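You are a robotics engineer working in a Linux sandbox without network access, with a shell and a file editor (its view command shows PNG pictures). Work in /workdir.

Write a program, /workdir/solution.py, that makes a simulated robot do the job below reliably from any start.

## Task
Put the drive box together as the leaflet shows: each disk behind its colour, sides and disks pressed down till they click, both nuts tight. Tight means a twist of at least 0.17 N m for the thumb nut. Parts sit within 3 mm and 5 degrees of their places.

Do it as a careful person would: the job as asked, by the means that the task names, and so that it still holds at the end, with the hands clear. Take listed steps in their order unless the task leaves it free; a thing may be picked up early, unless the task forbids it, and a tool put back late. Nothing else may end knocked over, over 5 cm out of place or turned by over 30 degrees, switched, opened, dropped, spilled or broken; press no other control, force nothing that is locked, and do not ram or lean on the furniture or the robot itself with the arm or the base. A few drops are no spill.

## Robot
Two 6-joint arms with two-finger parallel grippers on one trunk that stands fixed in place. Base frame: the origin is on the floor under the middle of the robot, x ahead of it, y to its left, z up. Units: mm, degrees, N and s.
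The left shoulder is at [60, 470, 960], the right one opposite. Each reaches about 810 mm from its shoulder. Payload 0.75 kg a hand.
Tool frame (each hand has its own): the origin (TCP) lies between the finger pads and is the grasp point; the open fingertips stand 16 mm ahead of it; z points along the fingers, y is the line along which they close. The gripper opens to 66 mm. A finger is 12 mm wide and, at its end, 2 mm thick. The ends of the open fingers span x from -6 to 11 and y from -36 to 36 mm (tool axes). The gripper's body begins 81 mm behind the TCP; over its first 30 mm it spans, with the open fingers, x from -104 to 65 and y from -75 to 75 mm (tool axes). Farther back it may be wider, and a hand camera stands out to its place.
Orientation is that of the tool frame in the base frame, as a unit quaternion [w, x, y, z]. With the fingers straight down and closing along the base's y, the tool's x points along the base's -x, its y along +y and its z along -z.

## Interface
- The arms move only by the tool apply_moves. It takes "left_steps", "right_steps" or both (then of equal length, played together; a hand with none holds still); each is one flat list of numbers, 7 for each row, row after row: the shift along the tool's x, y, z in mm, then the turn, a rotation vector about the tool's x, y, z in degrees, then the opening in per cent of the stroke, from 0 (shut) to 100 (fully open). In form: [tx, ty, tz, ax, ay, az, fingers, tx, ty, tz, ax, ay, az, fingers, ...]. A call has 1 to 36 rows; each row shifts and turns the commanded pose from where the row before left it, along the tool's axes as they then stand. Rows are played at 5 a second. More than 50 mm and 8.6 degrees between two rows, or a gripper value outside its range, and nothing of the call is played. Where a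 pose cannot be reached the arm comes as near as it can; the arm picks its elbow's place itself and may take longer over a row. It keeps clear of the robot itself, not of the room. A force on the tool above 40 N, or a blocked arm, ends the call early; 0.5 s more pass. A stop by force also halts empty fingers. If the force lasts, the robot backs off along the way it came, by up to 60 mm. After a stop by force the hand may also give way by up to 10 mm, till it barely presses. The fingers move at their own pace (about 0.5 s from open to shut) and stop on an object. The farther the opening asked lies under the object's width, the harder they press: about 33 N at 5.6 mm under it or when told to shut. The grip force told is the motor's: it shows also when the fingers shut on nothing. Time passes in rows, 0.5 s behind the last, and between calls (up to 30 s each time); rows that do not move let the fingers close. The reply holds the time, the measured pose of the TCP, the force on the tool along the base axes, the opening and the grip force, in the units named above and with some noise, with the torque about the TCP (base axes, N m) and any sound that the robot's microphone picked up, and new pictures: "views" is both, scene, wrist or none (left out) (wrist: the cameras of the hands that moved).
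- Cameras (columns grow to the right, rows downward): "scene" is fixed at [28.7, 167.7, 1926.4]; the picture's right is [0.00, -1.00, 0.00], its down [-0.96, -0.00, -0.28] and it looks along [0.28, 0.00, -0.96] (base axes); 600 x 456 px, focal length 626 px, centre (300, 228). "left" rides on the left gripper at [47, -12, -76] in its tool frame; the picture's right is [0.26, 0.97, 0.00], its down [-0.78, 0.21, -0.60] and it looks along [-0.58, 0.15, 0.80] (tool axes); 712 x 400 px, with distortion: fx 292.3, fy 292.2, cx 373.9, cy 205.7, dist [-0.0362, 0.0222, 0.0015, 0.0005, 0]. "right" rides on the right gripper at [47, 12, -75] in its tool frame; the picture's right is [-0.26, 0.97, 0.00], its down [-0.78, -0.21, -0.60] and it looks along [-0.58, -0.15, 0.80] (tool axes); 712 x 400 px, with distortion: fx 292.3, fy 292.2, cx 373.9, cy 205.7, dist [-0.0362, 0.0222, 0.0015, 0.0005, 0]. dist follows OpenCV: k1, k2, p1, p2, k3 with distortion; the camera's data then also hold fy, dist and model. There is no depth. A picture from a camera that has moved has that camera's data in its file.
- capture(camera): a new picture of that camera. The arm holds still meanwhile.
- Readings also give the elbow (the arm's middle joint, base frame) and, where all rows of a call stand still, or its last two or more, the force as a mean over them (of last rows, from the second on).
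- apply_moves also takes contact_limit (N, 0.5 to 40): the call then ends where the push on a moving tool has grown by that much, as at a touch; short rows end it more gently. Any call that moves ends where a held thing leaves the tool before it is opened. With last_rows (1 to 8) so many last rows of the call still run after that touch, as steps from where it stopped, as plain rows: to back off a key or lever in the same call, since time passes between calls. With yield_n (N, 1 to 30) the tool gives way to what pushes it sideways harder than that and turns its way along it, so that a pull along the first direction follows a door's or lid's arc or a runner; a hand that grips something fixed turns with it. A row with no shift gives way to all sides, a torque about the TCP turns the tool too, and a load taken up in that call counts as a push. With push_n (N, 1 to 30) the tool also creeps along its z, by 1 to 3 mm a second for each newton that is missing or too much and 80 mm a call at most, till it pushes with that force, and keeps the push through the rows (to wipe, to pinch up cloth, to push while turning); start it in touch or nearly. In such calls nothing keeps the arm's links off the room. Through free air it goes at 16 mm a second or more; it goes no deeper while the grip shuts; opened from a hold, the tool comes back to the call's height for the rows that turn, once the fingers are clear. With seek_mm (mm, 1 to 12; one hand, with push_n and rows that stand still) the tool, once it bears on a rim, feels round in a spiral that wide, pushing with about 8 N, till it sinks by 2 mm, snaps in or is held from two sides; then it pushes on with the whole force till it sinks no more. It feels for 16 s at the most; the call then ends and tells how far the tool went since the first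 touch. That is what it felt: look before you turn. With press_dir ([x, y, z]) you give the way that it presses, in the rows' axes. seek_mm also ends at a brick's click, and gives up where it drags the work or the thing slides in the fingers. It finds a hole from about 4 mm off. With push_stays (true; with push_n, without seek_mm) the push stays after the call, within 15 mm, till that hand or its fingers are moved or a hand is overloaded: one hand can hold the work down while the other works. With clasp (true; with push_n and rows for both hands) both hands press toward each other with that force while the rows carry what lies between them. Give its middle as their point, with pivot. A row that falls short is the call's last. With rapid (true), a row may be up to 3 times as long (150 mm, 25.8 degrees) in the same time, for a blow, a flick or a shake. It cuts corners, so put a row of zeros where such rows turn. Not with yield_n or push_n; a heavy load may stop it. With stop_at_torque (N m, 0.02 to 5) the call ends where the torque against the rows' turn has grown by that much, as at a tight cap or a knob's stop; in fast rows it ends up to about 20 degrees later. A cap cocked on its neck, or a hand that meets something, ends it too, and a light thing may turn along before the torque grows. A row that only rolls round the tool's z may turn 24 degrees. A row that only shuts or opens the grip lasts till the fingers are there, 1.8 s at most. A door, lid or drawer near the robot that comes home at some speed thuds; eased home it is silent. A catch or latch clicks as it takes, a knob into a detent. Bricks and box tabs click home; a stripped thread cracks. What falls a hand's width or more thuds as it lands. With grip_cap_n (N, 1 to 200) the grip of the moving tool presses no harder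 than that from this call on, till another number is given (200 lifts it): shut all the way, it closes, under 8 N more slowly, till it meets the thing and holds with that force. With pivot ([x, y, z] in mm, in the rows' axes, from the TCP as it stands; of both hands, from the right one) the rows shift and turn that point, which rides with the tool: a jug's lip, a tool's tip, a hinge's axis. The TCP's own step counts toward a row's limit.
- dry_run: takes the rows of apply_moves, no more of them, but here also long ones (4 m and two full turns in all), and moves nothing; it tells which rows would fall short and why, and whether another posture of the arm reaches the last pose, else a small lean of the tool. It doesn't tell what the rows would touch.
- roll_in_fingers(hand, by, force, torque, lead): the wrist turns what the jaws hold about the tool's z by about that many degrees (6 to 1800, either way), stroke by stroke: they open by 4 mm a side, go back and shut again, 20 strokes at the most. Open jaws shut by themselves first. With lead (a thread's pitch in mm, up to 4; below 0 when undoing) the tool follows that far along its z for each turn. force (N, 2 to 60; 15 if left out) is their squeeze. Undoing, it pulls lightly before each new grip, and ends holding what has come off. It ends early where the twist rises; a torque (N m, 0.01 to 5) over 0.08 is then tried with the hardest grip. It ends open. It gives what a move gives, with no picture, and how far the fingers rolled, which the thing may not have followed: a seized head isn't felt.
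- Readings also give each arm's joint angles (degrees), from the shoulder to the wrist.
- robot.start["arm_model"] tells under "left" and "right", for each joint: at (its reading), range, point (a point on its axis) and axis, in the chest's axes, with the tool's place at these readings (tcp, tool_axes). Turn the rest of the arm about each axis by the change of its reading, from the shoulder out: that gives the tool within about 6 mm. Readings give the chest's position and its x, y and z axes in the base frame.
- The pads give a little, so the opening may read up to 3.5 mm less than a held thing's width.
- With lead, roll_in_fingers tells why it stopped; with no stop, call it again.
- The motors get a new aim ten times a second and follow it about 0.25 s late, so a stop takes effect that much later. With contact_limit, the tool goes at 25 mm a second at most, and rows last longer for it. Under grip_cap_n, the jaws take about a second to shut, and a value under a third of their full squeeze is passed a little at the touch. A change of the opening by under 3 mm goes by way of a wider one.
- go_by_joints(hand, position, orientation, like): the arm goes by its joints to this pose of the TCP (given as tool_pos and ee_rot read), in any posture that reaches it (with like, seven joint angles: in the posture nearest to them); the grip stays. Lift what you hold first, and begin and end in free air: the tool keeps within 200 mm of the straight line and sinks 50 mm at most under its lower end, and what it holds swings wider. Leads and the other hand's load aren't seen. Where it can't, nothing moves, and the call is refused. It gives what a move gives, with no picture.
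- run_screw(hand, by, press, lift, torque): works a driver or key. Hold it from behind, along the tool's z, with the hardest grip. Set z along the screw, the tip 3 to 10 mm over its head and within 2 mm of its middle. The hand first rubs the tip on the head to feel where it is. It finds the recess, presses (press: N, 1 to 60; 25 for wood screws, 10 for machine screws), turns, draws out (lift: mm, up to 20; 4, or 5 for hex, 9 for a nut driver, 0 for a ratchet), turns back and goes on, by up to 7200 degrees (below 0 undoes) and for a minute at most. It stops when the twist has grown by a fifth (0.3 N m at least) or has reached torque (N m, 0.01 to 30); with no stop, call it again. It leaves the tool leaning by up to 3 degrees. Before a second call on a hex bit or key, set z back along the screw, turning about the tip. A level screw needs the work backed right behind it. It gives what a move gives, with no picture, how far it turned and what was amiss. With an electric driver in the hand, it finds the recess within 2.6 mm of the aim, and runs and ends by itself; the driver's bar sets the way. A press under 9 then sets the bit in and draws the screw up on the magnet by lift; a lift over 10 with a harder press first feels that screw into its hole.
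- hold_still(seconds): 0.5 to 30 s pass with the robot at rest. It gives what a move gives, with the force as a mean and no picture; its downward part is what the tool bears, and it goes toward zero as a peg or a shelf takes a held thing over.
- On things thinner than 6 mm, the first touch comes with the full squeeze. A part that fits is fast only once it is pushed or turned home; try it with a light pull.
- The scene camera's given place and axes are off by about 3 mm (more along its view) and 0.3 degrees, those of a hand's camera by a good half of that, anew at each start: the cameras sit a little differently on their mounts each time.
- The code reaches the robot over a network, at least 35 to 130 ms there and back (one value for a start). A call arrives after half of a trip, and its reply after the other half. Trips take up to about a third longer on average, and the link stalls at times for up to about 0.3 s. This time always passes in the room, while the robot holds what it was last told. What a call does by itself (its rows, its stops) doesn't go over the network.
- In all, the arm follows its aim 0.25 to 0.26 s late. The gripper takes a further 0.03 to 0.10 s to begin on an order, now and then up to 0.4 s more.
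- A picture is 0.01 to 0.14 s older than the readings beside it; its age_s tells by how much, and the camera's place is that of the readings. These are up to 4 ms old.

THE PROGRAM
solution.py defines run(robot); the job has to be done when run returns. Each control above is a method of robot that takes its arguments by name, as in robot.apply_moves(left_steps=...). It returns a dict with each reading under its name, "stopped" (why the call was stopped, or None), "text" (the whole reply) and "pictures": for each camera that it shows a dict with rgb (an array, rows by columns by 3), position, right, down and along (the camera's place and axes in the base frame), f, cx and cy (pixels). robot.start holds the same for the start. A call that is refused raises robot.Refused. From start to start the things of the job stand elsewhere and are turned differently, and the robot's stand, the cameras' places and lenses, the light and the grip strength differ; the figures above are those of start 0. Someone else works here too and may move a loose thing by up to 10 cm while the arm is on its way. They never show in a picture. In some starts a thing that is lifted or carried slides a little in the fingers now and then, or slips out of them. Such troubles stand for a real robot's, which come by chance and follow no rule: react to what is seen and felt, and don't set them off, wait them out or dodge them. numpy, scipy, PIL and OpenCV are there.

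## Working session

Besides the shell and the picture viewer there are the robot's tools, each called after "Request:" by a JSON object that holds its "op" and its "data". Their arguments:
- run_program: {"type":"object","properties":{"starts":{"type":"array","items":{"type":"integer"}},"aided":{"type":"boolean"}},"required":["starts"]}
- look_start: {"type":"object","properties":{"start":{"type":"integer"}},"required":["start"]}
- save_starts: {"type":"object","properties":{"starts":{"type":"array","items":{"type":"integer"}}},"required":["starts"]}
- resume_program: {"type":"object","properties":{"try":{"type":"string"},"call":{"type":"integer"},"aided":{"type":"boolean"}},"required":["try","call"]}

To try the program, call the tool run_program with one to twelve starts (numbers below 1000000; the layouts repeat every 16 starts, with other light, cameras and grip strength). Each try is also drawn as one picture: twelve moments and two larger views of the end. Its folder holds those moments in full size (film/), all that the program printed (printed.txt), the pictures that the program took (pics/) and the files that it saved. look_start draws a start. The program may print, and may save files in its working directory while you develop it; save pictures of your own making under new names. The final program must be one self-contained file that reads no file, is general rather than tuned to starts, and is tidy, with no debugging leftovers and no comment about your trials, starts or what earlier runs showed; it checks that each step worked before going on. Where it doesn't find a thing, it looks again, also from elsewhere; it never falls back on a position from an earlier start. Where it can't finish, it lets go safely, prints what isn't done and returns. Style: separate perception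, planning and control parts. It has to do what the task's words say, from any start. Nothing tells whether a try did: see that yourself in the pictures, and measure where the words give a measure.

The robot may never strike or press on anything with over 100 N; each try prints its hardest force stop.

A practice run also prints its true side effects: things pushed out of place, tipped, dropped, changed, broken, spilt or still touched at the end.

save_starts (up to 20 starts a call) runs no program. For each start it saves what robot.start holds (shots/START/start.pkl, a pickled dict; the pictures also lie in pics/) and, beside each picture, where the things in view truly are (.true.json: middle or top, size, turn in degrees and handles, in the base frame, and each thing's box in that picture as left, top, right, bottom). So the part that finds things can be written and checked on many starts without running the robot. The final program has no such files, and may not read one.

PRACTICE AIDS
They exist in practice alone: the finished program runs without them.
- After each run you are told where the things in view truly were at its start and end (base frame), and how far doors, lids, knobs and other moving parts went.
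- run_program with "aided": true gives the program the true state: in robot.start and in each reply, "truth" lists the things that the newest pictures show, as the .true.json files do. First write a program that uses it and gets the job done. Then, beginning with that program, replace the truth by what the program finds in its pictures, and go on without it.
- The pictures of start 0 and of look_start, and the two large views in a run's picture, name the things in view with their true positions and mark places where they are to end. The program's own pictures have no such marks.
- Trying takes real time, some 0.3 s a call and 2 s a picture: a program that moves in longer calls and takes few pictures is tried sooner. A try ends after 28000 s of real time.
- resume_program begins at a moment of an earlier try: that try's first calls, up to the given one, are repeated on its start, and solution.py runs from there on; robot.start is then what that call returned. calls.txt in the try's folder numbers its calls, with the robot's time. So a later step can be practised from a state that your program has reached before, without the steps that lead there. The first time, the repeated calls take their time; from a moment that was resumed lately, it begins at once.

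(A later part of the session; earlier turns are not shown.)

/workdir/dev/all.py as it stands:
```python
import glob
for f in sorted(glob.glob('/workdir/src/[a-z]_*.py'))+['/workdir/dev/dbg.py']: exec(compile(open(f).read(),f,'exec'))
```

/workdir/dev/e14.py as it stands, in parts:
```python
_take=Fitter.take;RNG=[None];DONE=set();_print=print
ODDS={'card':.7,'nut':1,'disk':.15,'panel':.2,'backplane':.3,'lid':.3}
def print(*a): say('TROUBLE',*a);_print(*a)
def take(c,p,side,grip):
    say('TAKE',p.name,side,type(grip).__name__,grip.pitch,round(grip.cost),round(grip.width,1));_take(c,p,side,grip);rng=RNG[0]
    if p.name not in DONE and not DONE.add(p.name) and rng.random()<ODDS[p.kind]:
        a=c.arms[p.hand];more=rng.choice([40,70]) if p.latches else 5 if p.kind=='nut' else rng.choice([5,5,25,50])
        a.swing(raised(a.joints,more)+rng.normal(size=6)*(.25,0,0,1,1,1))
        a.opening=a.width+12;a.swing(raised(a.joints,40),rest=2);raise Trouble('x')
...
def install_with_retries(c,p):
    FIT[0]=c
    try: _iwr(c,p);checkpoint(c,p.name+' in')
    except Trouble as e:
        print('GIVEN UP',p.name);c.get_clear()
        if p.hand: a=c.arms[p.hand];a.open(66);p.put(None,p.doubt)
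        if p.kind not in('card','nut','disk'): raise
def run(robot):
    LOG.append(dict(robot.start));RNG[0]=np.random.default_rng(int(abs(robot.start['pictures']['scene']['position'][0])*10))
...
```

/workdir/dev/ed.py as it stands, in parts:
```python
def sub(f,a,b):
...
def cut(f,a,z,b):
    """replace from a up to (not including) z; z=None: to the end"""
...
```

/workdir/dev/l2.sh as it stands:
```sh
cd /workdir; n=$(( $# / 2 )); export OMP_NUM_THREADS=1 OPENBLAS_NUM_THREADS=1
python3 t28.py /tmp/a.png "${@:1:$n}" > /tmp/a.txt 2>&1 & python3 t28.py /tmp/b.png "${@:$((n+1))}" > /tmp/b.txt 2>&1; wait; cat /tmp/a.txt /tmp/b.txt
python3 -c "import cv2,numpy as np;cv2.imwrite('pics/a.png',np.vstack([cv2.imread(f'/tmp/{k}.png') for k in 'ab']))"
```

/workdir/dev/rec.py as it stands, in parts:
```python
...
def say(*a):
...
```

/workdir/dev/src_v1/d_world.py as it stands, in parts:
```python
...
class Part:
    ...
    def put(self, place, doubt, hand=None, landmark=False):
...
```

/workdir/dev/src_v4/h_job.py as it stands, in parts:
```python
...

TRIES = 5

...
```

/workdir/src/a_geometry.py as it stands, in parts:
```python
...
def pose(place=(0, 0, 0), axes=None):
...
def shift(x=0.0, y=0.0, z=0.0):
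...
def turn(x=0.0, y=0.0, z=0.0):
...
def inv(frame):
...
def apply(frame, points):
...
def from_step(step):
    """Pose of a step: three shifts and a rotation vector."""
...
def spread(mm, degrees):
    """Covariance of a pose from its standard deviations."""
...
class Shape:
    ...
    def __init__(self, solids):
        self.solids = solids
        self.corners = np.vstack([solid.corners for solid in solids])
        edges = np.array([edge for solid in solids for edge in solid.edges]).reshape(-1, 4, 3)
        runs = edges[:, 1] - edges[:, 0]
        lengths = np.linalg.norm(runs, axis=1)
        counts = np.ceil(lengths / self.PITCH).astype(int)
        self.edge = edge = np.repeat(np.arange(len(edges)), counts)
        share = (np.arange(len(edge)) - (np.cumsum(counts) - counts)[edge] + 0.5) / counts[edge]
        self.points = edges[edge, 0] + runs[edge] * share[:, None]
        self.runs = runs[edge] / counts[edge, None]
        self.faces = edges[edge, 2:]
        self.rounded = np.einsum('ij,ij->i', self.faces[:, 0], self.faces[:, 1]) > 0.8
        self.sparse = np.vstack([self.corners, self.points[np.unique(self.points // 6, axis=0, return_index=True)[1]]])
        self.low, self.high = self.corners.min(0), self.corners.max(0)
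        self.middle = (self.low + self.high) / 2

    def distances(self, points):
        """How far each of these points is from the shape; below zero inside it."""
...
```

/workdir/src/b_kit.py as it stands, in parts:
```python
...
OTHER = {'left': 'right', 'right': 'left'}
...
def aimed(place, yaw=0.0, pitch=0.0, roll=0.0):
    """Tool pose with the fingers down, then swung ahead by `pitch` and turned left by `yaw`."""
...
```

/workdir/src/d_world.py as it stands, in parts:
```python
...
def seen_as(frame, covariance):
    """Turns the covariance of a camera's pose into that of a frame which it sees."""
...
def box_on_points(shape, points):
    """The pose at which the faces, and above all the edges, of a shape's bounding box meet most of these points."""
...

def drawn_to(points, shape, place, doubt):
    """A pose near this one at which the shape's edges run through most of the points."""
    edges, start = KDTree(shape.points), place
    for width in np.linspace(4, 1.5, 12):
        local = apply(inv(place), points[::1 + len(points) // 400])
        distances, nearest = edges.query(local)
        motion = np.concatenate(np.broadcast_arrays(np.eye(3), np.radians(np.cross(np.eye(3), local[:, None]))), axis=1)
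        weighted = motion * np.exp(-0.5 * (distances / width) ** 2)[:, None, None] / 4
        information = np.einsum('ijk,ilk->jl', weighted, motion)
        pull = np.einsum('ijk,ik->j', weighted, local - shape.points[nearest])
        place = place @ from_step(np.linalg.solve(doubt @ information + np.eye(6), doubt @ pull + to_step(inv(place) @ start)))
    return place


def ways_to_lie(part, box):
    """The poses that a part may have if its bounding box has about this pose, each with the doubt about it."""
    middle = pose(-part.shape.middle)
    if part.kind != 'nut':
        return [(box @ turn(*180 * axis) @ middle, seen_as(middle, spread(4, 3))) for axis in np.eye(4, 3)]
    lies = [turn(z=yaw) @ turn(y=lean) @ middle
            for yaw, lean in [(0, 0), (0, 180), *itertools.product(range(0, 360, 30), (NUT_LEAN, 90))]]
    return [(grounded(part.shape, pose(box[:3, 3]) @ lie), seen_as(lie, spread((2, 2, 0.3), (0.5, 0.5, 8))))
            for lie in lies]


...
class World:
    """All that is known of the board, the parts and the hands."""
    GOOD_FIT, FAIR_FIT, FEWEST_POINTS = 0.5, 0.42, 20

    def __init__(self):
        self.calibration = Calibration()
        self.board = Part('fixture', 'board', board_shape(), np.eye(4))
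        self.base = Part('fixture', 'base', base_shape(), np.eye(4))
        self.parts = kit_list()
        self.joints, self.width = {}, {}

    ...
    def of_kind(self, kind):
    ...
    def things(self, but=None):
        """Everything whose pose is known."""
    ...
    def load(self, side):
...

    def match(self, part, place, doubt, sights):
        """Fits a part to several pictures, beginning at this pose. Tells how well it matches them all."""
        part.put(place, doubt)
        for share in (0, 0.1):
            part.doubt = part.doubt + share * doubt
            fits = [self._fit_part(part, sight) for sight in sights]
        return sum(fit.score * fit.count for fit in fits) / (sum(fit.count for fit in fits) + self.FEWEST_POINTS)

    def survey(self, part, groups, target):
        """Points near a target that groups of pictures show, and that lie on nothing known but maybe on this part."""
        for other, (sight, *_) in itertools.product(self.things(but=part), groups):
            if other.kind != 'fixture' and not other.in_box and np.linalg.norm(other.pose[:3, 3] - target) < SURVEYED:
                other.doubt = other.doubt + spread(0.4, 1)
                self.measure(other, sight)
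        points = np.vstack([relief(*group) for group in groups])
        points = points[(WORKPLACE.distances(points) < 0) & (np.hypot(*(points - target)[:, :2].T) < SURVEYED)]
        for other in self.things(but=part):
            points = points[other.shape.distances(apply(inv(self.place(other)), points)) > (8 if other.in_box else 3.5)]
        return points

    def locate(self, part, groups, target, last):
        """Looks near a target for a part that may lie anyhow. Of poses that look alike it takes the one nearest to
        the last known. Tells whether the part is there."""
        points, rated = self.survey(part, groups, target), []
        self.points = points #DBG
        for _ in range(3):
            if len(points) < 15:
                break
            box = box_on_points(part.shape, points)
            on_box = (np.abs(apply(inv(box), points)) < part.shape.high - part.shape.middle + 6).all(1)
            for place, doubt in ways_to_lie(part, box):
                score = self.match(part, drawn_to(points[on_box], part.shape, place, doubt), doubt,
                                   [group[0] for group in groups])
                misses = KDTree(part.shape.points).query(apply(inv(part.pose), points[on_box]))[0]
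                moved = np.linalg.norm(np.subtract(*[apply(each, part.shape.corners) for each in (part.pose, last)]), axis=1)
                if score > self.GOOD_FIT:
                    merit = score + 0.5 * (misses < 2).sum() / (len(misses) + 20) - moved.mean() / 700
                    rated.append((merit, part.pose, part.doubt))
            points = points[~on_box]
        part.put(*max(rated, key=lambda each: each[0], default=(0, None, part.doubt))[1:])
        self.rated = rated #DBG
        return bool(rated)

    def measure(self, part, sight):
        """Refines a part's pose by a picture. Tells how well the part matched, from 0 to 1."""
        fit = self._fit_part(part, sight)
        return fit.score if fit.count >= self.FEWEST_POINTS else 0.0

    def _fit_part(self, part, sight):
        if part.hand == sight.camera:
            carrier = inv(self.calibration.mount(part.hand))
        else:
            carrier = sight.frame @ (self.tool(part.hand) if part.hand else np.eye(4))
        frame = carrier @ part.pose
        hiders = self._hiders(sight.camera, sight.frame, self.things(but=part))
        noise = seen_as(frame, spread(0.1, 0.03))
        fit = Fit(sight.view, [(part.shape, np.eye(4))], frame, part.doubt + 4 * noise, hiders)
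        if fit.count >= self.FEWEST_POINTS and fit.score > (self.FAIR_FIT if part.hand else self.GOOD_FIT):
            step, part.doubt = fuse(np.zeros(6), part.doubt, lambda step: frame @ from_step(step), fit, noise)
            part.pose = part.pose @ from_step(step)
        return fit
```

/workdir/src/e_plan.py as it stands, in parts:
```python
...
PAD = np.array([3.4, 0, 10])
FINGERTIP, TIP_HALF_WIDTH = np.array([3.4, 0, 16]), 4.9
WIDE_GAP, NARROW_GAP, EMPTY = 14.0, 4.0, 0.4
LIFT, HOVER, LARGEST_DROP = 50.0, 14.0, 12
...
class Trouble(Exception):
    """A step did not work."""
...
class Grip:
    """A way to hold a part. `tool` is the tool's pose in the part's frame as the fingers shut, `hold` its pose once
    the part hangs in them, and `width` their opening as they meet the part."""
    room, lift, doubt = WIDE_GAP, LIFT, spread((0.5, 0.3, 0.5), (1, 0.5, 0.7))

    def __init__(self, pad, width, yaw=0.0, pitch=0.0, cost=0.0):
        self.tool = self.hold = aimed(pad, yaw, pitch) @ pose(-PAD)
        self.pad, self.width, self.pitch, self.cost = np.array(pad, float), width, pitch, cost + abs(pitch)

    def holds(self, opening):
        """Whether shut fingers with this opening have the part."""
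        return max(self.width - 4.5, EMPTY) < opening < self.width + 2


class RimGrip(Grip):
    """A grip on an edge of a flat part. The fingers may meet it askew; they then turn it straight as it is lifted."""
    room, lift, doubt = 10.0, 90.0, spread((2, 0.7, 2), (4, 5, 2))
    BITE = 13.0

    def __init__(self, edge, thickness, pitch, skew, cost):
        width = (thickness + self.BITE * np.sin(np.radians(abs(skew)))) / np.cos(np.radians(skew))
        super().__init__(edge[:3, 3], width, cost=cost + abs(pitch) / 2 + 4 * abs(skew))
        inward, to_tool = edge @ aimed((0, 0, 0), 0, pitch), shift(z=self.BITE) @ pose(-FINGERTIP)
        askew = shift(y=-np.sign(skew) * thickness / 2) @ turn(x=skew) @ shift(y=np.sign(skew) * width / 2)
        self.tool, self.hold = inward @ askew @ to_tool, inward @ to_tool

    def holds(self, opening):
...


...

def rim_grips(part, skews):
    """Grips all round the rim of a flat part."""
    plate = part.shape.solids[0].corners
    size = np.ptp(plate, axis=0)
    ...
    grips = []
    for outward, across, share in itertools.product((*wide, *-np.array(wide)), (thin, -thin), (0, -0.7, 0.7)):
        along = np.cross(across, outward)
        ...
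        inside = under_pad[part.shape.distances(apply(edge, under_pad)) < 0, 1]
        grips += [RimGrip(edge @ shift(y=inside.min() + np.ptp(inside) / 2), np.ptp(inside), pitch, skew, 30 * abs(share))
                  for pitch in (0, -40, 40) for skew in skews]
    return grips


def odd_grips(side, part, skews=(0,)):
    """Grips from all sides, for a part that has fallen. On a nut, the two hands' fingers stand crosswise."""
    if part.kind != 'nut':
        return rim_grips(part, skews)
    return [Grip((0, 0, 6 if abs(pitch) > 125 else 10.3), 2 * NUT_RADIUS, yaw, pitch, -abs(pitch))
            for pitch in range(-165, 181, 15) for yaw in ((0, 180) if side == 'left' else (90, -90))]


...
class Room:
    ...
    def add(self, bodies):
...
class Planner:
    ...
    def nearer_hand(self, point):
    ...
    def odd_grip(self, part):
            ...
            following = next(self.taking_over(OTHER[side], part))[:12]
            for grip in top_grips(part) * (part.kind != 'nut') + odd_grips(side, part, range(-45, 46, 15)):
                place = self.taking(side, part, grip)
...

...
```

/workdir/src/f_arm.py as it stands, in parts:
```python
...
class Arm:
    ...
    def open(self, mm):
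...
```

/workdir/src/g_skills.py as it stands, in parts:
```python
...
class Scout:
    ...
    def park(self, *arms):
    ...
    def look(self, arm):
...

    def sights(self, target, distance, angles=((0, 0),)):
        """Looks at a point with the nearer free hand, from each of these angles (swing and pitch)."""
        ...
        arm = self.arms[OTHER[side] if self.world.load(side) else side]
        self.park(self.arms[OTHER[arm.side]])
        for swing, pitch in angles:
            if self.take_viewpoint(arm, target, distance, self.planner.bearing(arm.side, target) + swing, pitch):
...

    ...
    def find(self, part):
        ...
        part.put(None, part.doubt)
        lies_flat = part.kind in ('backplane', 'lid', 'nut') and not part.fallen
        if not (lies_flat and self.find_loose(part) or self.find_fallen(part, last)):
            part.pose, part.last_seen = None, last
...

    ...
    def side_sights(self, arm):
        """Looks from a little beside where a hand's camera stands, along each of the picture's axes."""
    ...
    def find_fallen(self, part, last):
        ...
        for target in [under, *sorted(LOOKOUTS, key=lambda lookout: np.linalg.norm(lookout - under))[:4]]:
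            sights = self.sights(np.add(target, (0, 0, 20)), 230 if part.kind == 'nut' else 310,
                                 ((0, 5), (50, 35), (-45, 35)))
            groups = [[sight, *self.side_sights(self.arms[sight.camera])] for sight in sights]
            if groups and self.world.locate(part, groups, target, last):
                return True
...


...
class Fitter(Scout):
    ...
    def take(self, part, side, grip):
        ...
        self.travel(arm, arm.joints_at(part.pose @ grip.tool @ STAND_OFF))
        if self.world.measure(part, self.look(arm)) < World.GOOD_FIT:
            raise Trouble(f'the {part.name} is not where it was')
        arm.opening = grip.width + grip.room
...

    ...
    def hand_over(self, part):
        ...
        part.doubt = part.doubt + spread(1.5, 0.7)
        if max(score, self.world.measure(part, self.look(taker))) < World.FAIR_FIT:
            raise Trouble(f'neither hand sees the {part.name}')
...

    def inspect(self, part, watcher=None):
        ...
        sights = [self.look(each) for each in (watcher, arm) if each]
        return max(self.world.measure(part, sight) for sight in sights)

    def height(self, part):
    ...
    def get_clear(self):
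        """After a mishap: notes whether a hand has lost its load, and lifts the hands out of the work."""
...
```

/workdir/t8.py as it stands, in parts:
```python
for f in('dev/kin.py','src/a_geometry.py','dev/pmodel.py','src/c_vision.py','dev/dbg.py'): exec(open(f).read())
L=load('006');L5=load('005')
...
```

```bash
cd /workdir && python3 dev/vf.py 026_start502 0.9 2 r857 r858 >/dev/null; grep -E "sticks|SOUND" -B1 runs/026_start502/trace.txt | sed -n '/86[45]/,$p' | grep -v '^--' | head -9 | cut -c1-110
```

```text
[865]  mv l [1.0 -2.0 57.6 -0.6 -0.7 0.2] w 6.7 F [2 -1 20] Mz -0.02 tw 0.09 g 33.0
[865] TROUBLE filter try 2: the filter sticks in its slot
[883]  mv l [1.8 -2.5 58.3 -0.7 -0.8 0.3] w 6.7 F [0 0 22] Mz 0.01 tw 0.12 g 32.5
[883] TROUBLE filter try 3: the filter sticks in its slot
[906]  mv l [1.5 -2.6 57.9 -0.5 -0.7 0.2] w 6.7 F [0 1 22] Mz 0.03 tw 0.14 g 33.2
[906] TROUBLE filter try 4: the filter sticks in its slot
[923]  mv l [1.3 -1.8 58.2 -0.6 -0.9 0.3] w 6.7 F [1 0 21] Mz -0.02 tw 0.08 g 33.2
[923] TROUBLE filter try 5: the filter sticks in its slot
[926]  mv r tip [-101.3 -9.2 253.4] w 66.1 F [0 -2 0] Mz 0.01 tw 0.0 g 0.0
```

View /workdir/pics/a.png

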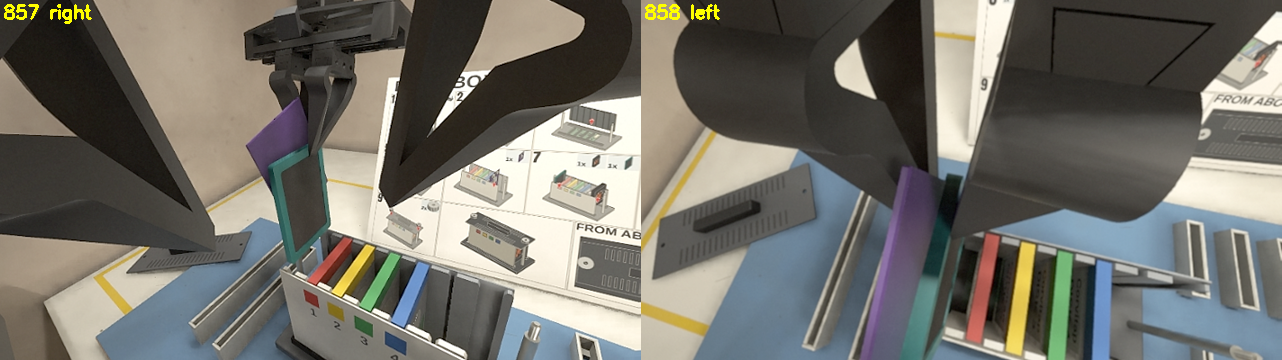

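```bash
cd /workdir && python3 - <<'E'
exec(open('/workdir/dev/ed.py').read())
D='src/d_world.py';G='src/g_skills.py';P='src/e_plan.py'
cut(D,"    def match(","    def survey(",'''    def match(self, part, place, doubt, sights):
        """Fits a part to several pictures, beginning at this pose. Tells how well it matches them all."""
        part.put(place, doubt, part.hand)
        for share in (0, 0.1):
            part.doubt = part.doubt + share * doubt
            fits = [self._fit_part(part, sight, self.POOR_FIT) for sight in sights]
        return sum(fit.score * fit.count for fit in fits) / (sum(fit.count for fit in fits) + self.FEWEST_POINTS)

    def flip(self, part, sight):
        """Takes a part to be the other way round if it then matches a picture much better. Tells whether it does."""
        place, doubt = part.pose, part.doubt
        scores = [self.match(part, place @ flip, seen_as(flip, doubt), [sight]) for flip in part.shape.flips]
        best = np.argmax(scores) if max(scores) > max(scores[0] + 0.12, self.GOOD_FIT) else 0
        part.put(place @ part.shape.flips[best], seen_as(part.shape.flips[best], doubt), part.hand)
        return best > 0

''')
sub(D,"GOOD_FIT, FAIR_FIT, FEWEST_POINTS = 0.5, 0.42, 20","GOOD_FIT, FAIR_FIT, POOR_FIT, FEWEST_POINTS = 0.5, 0.42, 0.33, 20")
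sub(D,"        fit = self._fit_part(part, sight)\n","        fit = self._fit_part(part, sight, self.FAIR_FIT if part.hand else self.GOOD_FIT)\n")
sub(D,"def _fit_part(self, part, sight):","def _fit_part(self, part, sight, least_score):")
sub(D,"fit.score > (self.FAIR_FIT if part.hand else self.GOOD_FIT):","fit.score > least_score:")
sub(D,"return [(box @ turn(*180 * axis) @ middle, seen_as(middle, spread(4, 3))) for axis in np.eye(4, 3)]","return [(box @ middle @ flip, seen_as(middle, spread(3, 2.5))) for flip in part.shape.flips]")
sub('src/a_geometry.py',"        self.middle = (self.low + self.high) / 2\n","        self.middle = (self.low + self.high) / 2\n        self.flips = [pose(self.middle) @ turn(*180 * axis) @ pose(-self.middle) for axis in np.eye(4, 3, -1)]\n")
cut(D,"        points, rated = self.survey","        part.put(*max(rated, key=lambda each: each[0], default=(0, None, part.doubt))",'''        points, sights, rated = self.survey(part, groups, target), [group[0] for group in groups], []
        self.points = points #DBG
        for _ in range(3):
            if len(points) < self.FEWEST_POINTS:
                break
            box = box_on_points(part.shape, points)
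            on_box = (np.abs(apply(inv(box), points)) < part.shape.high - part.shape.middle + 8).all(1)
            for place, doubt in ways_to_lie(part, box):
                score = self.match(part, drawn_to(points[on_box], part.shape, place, doubt), doubt / 2, sights)
                share = on_edges(points[on_box], part.shape, part.pose) / (on_box.sum() + self.FEWEST_POINTS)
                moved = apply(part.pose, part.shape.corners) - apply(last, part.shape.corners)
                if score > self.FAIR_FIT and score + share / 2 > 0.65:
                    rated.append((score + share / 2 - np.linalg.norm(moved, axis=1).mean() / 700, part.pose, part.doubt))
            points = points[~on_box]
''')
cut(D,"def drawn_to","def ways_to_lie",'''def on_edges(points, shape, place, width=2.0):
    """About how many of the points lie on the edges of a shape that has this pose."""
    return np.exp(-0.5 * (shape.tree.query(apply(inv(place), points))[0] / width) ** 2).sum()


def drawn_to(points, shape, place, doubt):
    """A pose near this one at which the shape's edges run through most of the points."""
    rng, points = np.random.default_rng(0), points[::1 + len(points) // 200]
    best = np.zeros((4, 6))
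    for scale in 1.5 * 0.75 ** np.arange(8):
        steps = np.vstack([best, np.repeat(best, 15, axis=0) + scale * rng.multivariate_normal(np.zeros(6), doubt, 60)])
        counts = np.array([on_edges(points, shape, place @ from_step(step), 1 + scale) for step in steps])
        best = steps[np.argsort(-counts)[:4]]
    return place @ from_step(best[0])


''')
sub('src/a_geometry.py',"        self.runs = runs[edge]","        self.tree = KDTree(self.points)\n        self.runs = runs[edge]")
# planner
cut(P,'    room, lift, doubt = 10.0','        askew = ','''    lift, doubt = 90.0, spread((4, 0.7, 4), (4, 5, 3))

    def __init__(self, edge, thickness, pitch, skew, bite, cost):
        width = (thickness + bite * np.sin(np.radians(abs(skew)))) / np.cos(np.radians(skew))
        super().__init__(edge[:3, 3], width, cost=cost + abs(pitch) / 2 + 4 * abs(skew) - 25 * bite)
        self.room = bite - 3
        inward, to_tool = edge @ aimed((0, 0, 0), 0, pitch), shift(z=bite) @ pose(-FINGERTIP)
''')
sub(P,"def rim_grips(part, skews):\n    \"\"\"Grips all round the rim of a flat part.\"\"\"","def rim_grips(part, skews, bites):\n    \"\"\"Grips all round the rim of a flat part, with the fingers so much askew and so far over the edge.\"\"\"")
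sub(P,"(0, -0.7, 0.7)):","np.linspace(-0.8, 0.8, 5)):")
cut(P,"        grips += [RimGrip(","    return grips\n\n\ndef odd",'''        middle = edge @ shift(y=(inside.min() + inside.max()) / 2)
        grips += [RimGrip(middle, np.ptp(inside), *way, 30 * abs(share))
                  for way in itertools.product((0, -40, 40), skews, bites)]
''')
sub(P,"def odd_grips(side, part, skews=(0,)):","def odd_grips(side, part, skews=(0,), bites=(14,)):")
sub(P,"return rim_grips(part, skews)","return rim_grips(part, skews, bites)")
sub(P,"range(-45, 46, 15))","range(-45, 46, 15), (14, 9))")
# skills
cut(G,"    def sights(","        self.park(self.arms[OTHER[arm.side]])\n        for swing",'''    def sights(self, target, distance, angles=((0, 0),), side=None):
        """Looks at a point with a free hand, the nearer one if none is named, from each angle (swing and pitch)."""
        side = side or self.planner.nearer_hand(target)
        arm = self.arms[OTHER[side] if self.world.load(side) else side]
''')
cut(G,"            sights = self.sights(np.add","            if groups and",'''            near, groups = self.planner.nearer_hand(target), []
            for side, angles in ((near, ((0, 5), (50, 35), (-45, 35))), (OTHER[near], ((0, 35),))):
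                sights = self.sights(np.add(target, (0, 0, 20)), 230 if part.kind == 'nut' else 310, angles, side)
                groups += [[sight, *self.side_sights(self.arms[side])] for sight in sights]
''')
sub(G,"        if self.world.measure(part, self.look(arm)) < World.GOOD_FIT:\n            raise Trouble(f'the {part.name} is not where","        if self.world.measure(part, self.look(arm)) < (World.POOR_FIT if part.fallen else World.GOOD_FIT):\n            raise Trouble(f'the {part.name} is not where")
sub(G,"self.world.measure(part, self.look(taker))","self.size_up(part, self.look(taker))")
sub(G,'''        return max(self.world.measure(part, sight) for sight in sights)
''','''        return max(self.size_up(part, sight) for sight in sights)

    def size_up(self, part, sight):
        """Measures a held part. If it has fallen, it may now show a side that was hidden."""
        if part.fallen and part.kind != 'nut' and self.world.flip(part, sight):
            raise Trouble(f'the {part.name} is held the other way round')
        return self.world.measure(part, sight)
''')
sub('src/h_job.py','TRIES = 5','TRIES = 6')
E
bash dev/l2.sh 500/421 502/487 512/105 507/574 507/1158 509/270 500/705 504/730 503/826 501/476 513/107 509/915
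```

```text
500/421 controller [3, 3, 3] 1094 26s t90 0.47 [ 1 -1  3] t88
502/487 controller [3, 3, 3] 652 30s t88 0.90 [ 1 -1  0] t88 | 0.90 [ 1 -1  0] t92
512/105 rear panel [3, 3, 3] 2793 30s t25 0.93 [ 0 -1  1] t26 | 0.49 [-3  2 10] t156
507/574 controller [3, 3, 3] 615 34s t24 0.60 [-3  0  0] t24
507/1158 fan [3, 3, 3] 1620 31s t38 0.73 [-1  0  0] t143 | 0.72 [-1  1  1] t39
509/270 yellow disk [3, 3, 3] 1549 31s t106 0.86 [ 0  2 -1] t106 | 0.82 [ 0  2 -1] t106
500/705 left nut [3, 3, 3] 604 33s t180 0.97 [0 0 0] t179 | 0.71 [-2 -1  2] t32
504/730 left nut [3, 3, 3] 496 34s t180 1.05 [0 0 0] t179 | 0.82 [-1 -2 -1] t0
503/826 left nut [3, 3, 3] 470 41s t0 1.10 [0 0 1] t1 | 0.61 [1 1 2] t32
501/476 controller [3, 3, 3] 1108 32s t87 0.76 [1 0 0] t87 | 0.75 [0 0 1] t92
513/107 rear panel [3, 3, 3] 2530 40s t27 0.60 [ -1  10 -18] t26 | 0.57 [-1  0 -1] t27
509/915 left nut [3, 3, 3] 1430 36s t90 0.98 [-24  68  -1] t35 | 0.97 [-24  68  -1] t35
```

```bash
cd /workdir && python3 - <<'E'
exec(open('/workdir/dev/ed.py').read())
D='src/d_world.py';G='src/g_skills.py';P='src/e_plan.py'
cut(D,"    def locate(","    def measure(",'''    def rate(self, part, place, doubt, sights, points):
        """Fits a part to pictures, beginning at this pose. Tells how well it then agrees with them, with these points
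        on it and with the things round it, and its pose."""
        score = self.match(part, place, doubt, sights)
        share = on_edges(points, part.shape, part.pose) / (len(points) + self.FEWEST_POINTS)
        sunk = sum(np.mean(other.shape.distances(apply(inv(other.pose) @ part.pose, part.shape.sparse)) < -2)
                   for other in self.things(but=part))
        return score + share / 2 - 3 * sunk, part.pose

    def locate(self, part, groups, target, last):
        """Looks near a target for a part that may lie anyhow. Of poses that look alike it takes the one nearest to
        the last known. Tells whether the part is there."""
        def merit(rating):
            moved = apply(rating[1], part.shape.corners) - apply(last, part.shape.corners)
            return rating[0] - np.linalg.norm(moved, axis=1).mean() / 700

        points, sights, ratings = self.survey(part, groups, target), [group[0] for group in groups], []
        self.points = points #DBG
        while len(points) > self.FEWEST_POINTS and len(ratings) < 3:
            box = box_on_points(part.shape, points)
            on_box = (np.abs(apply(inv(box), points)) < part.shape.high - part.shape.middle + 8).all(1)
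            own, points = points[on_box], points[~on_box]
            _, best = max((self.rate(part, drawn_to(own, part.shape, place, doubt), doubt / 2, sights, own)
                           for place, doubt in ways_to_lie(part, box)), key=lambda rating: rating[0])
            ratings.append(max((self.rate(part, best @ flip, spread(0.2, 0.2), sights, own)
                                for flip in part.shape.flips), key=merit))
        score, place = max(ratings, key=lambda rating: rating[0], default=(0, None))
        part.put(place if score > self.GOOD_RATING else None, spread(1, 1))
        self.rated = [(*r, 0) for r in ratings] #DBG
        return part.pose is not None

''')
sub(D,"GOOD_FIT, FAIR_FIT, POOR_FIT, FEWEST_POINTS = 0.5, 0.42, 0.33, 20","GOOD_FIT, FAIR_FIT, POOR_FIT, GOOD_RATING, FEWEST_POINTS = 0.5, 0.42, 0.33, 0.62, 20")
sub(G,"        lies_flat = part.kind in ('backplane', 'lid', 'nut') and not part.fallen\n","        fallen = any(each.fallen for each in self.world.of_kind(part.kind))\n        lies_flat = part.kind in ('backplane', 'lid', 'nut') and not fallen\n")
E
bash dev/l2.sh 500/421 509/506 512/105 507/574 507/1158 503/952 500/705 504/514 501/1054 501/476 513/107 502/80
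```

```text
500/421 controller [3, 3, 3] 1094 23s t90 0.65 [ 1 -1  3] t88 | 0.36 [-67  91  47] t2
509/506 controller [3, 3, 3] 1244 27s t96 1.26 [ 0 -1  0] t84 | 0.42 [178  56  10] t106
512/105 rear panel [3, 3, 3] 2793 29s t25 0.76 [ 0 -1  1] t26 | -0.61 [-99 -25 -71] t81
507/574 controller [3, 3, 3] 615 33s t24 0.74 [-2  0  0] t24 | 0.38 [-104   50  -33] t88
507/1158 fan [3, 3, 3] 1620 28s t38 0.89 [-1  0  0] t37 | 0.53 [  5  97 -41] t90
503/952 right nut [3, 3, 3] 829 38s t90 1.20 [27 54 -3] t1 | 1.14 [1 0 0] t91
500/705 left nut [3, 3, 3] 604 26s t180 1.10 [0 0 0] t179 | 0.08 [-122  -96   -8] t35
504/514 filter [3, 3, 3] 846 22s t35 1.08 [-1  0  0] t35 | 0.34 [  8 154   1] t20
501/1054 right nut [3, 3, 3] 829 43s t180 1.14 [0 0 0] t180 | 0.60 [-83  72   3] t88
501/476 controller [3, 3, 3] 1108 32s t87 1.01 [1 0 0] t92 | 0.34 [-197   -5  -14] t88
513/107 rear panel [3, 3, 3] 2530 44s t27 0.93 [0 0 0] t27 | 0.18 [  0 127 -77] t90
502/80 backplane [3, 3, 3] 2381 25s t0 1.00 [1 1 0] t0 | -0.08 [ 32 125  21] t89
```

```bash
cd /workdir && export OMP_NUM_THREADS=1 OPENBLAS_NUM_THREADS=1; (python3 t2.py 0 11 1 0 > /tmp/a.txt 2>&1 & python3 t24.py '1,5,8,20,26,39,44,0,13,41' > /tmp/b.txt 2>&1; wait); grep -v borne /tmp/a.txt | cut -c1-250; cut -c1-150 /tmp/b.txt
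```

```text
== 11 [370. 125.]
left nut left 0 280.0
right nut left 0 280.0
384 621.0 73
== 1 [420. 125.]
left nut left 0 280.0
right nut left 0 280.0
380 579.6 77
== 0 [420. 225.]
left nut left 0 280.0
right nut left 0 280.0
352 547.0 57
1 controller [ -59. -147.   23.] 86 3s odd steep48 r0.0~-126 l0(t30 g26 AS)
5 front panel [  4. 271.   6.] 89 8s NONE['l c-138 st44 [15 -7 -3 -7 11]', 'l c-150 st44 [13 -7 -4 -7 10]', 'l c-138 st44 [12 -8 -4 -7 10]']
8 front panel [  0. 172.  54.] 14 5s odd steep52 l0.0~-25 r0.0~(t113 g60 AA) l0(t90 g60 AA)
20 fan [ -46. -362.    4.] 100 11s NONE['r c-126 st39 [29  5 -3 -8 18]', 'r c-138 st39 [29  1 -7 -6 11]', 'r c-126 st38 [27  8 -5 -8 12]']
26 controller [  37. -207.   24.] 79 8s NONE['l c-126 st39 [-1 25 -4  0  6]', 'r c-126 st39 [-8 25 -4  0  6]', 'r c-138 st39 [-4 18 -5 -3 10]']
39 yellow disk [  89. -202.   27.] 90 10s NONE['r c-138 st45 [12 13 -5 -3  8]', 'r c-150 st45 [11 13 -6 -6 -1]', 'r c-158 st45 [-3 13 -5 -5 -2]']
44 yellow disk [  80. -138.   59.] 30 5s odd steep48 r0.0~-181 l-5(t15 g10 AA)
0 left nut [ -88. -240.    8.] 180 1s odd steep0 r180 l0(t90 g6 SS)
13 left nut [-137. -191.   11.] 90 1s odd steep15 r105 l4(t30 g3 SA)
41 left nut [-122. -191.   11.] 90 2s NONE['r c0 st45 [ 3 11 -2  0 15]', 'r c0 st45 [ 3 11 -2  0 15]', 'r c0 st15 [16 54 -2  0 30]']
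```

```bash
cd /workdir && python3 - <<'E'
exec(open('/workdir/dev/ed.py').read())
P='src/e_plan.py'
sub(P,"    room, lift, doubt = WIDE_GAP, LIFT, spread","    lift, doubt = LIFT, spread")
sub(P,"and `width` their opening as they meet the part.","`width` their opening as they meet the part and `room` how much wider they come.")
sub(P,"pitch=0.0, cost=0.0):\n        self.tool = self.hold = aimed(pad, yaw, pitch) @ pose(-PAD)\n        self.pad, self.width, self.pitch, self.cost = np.array(pad, float), width, pitch, cost + abs(pitch)","pitch=0.0, cost=0.0, room=WIDE_GAP):\n        self.tool = self.hold = aimed(pad, yaw, pitch) @ pose(-PAD)\n        self.pad, self.width, self.room, self.pitch, self.cost = pad, width, room, pitch, cost + abs(pitch)")
sub(P,"- 25 * bite)\n        self.room = bite - 3\n","- 25 * bite, room=bite - 3)\n")
sub(P,"yaw, pitch, -abs(pitch))","yaw, pitch, -abs(pitch), room=8)")
E='dev/e14.py'
sub(E,"ODDS={'card':.7,'nut':1,'disk':.15,'panel':.2,'backplane':.3,'lid':.3}","ODDS={'card':.45,'nut':1,'disk':.08,'panel':.15,'backplane':.2,'lid':.3}")
sub(E,"def print(*a): say('TROUBLE',*a);_print(*a)","def print(*a):\n    say('TROUBLE',*a);k=a[0].split(':')[-1]\n    if k==' x' or k not in DONE and 'borne' not in k and 'Not done' not in a[0]: DONE.add(k);_print(a[0][:130])")
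sub(E,"        print('GIVEN UP',p.name);c.get_clear()\n        if p.hand: a=c.arms[p.hand];a.open(66);p.put(None,p.doubt)\n        if p.kind not in('card','nut','disk'): raise\n","        raise\n")
sub(E,"rng.choice([5,5,25,50])","rng.choice([0,5,10,25])")
E
sh dev/mk.sh e14; cp -r src dev/src_v5
```

```text
(no output)
```

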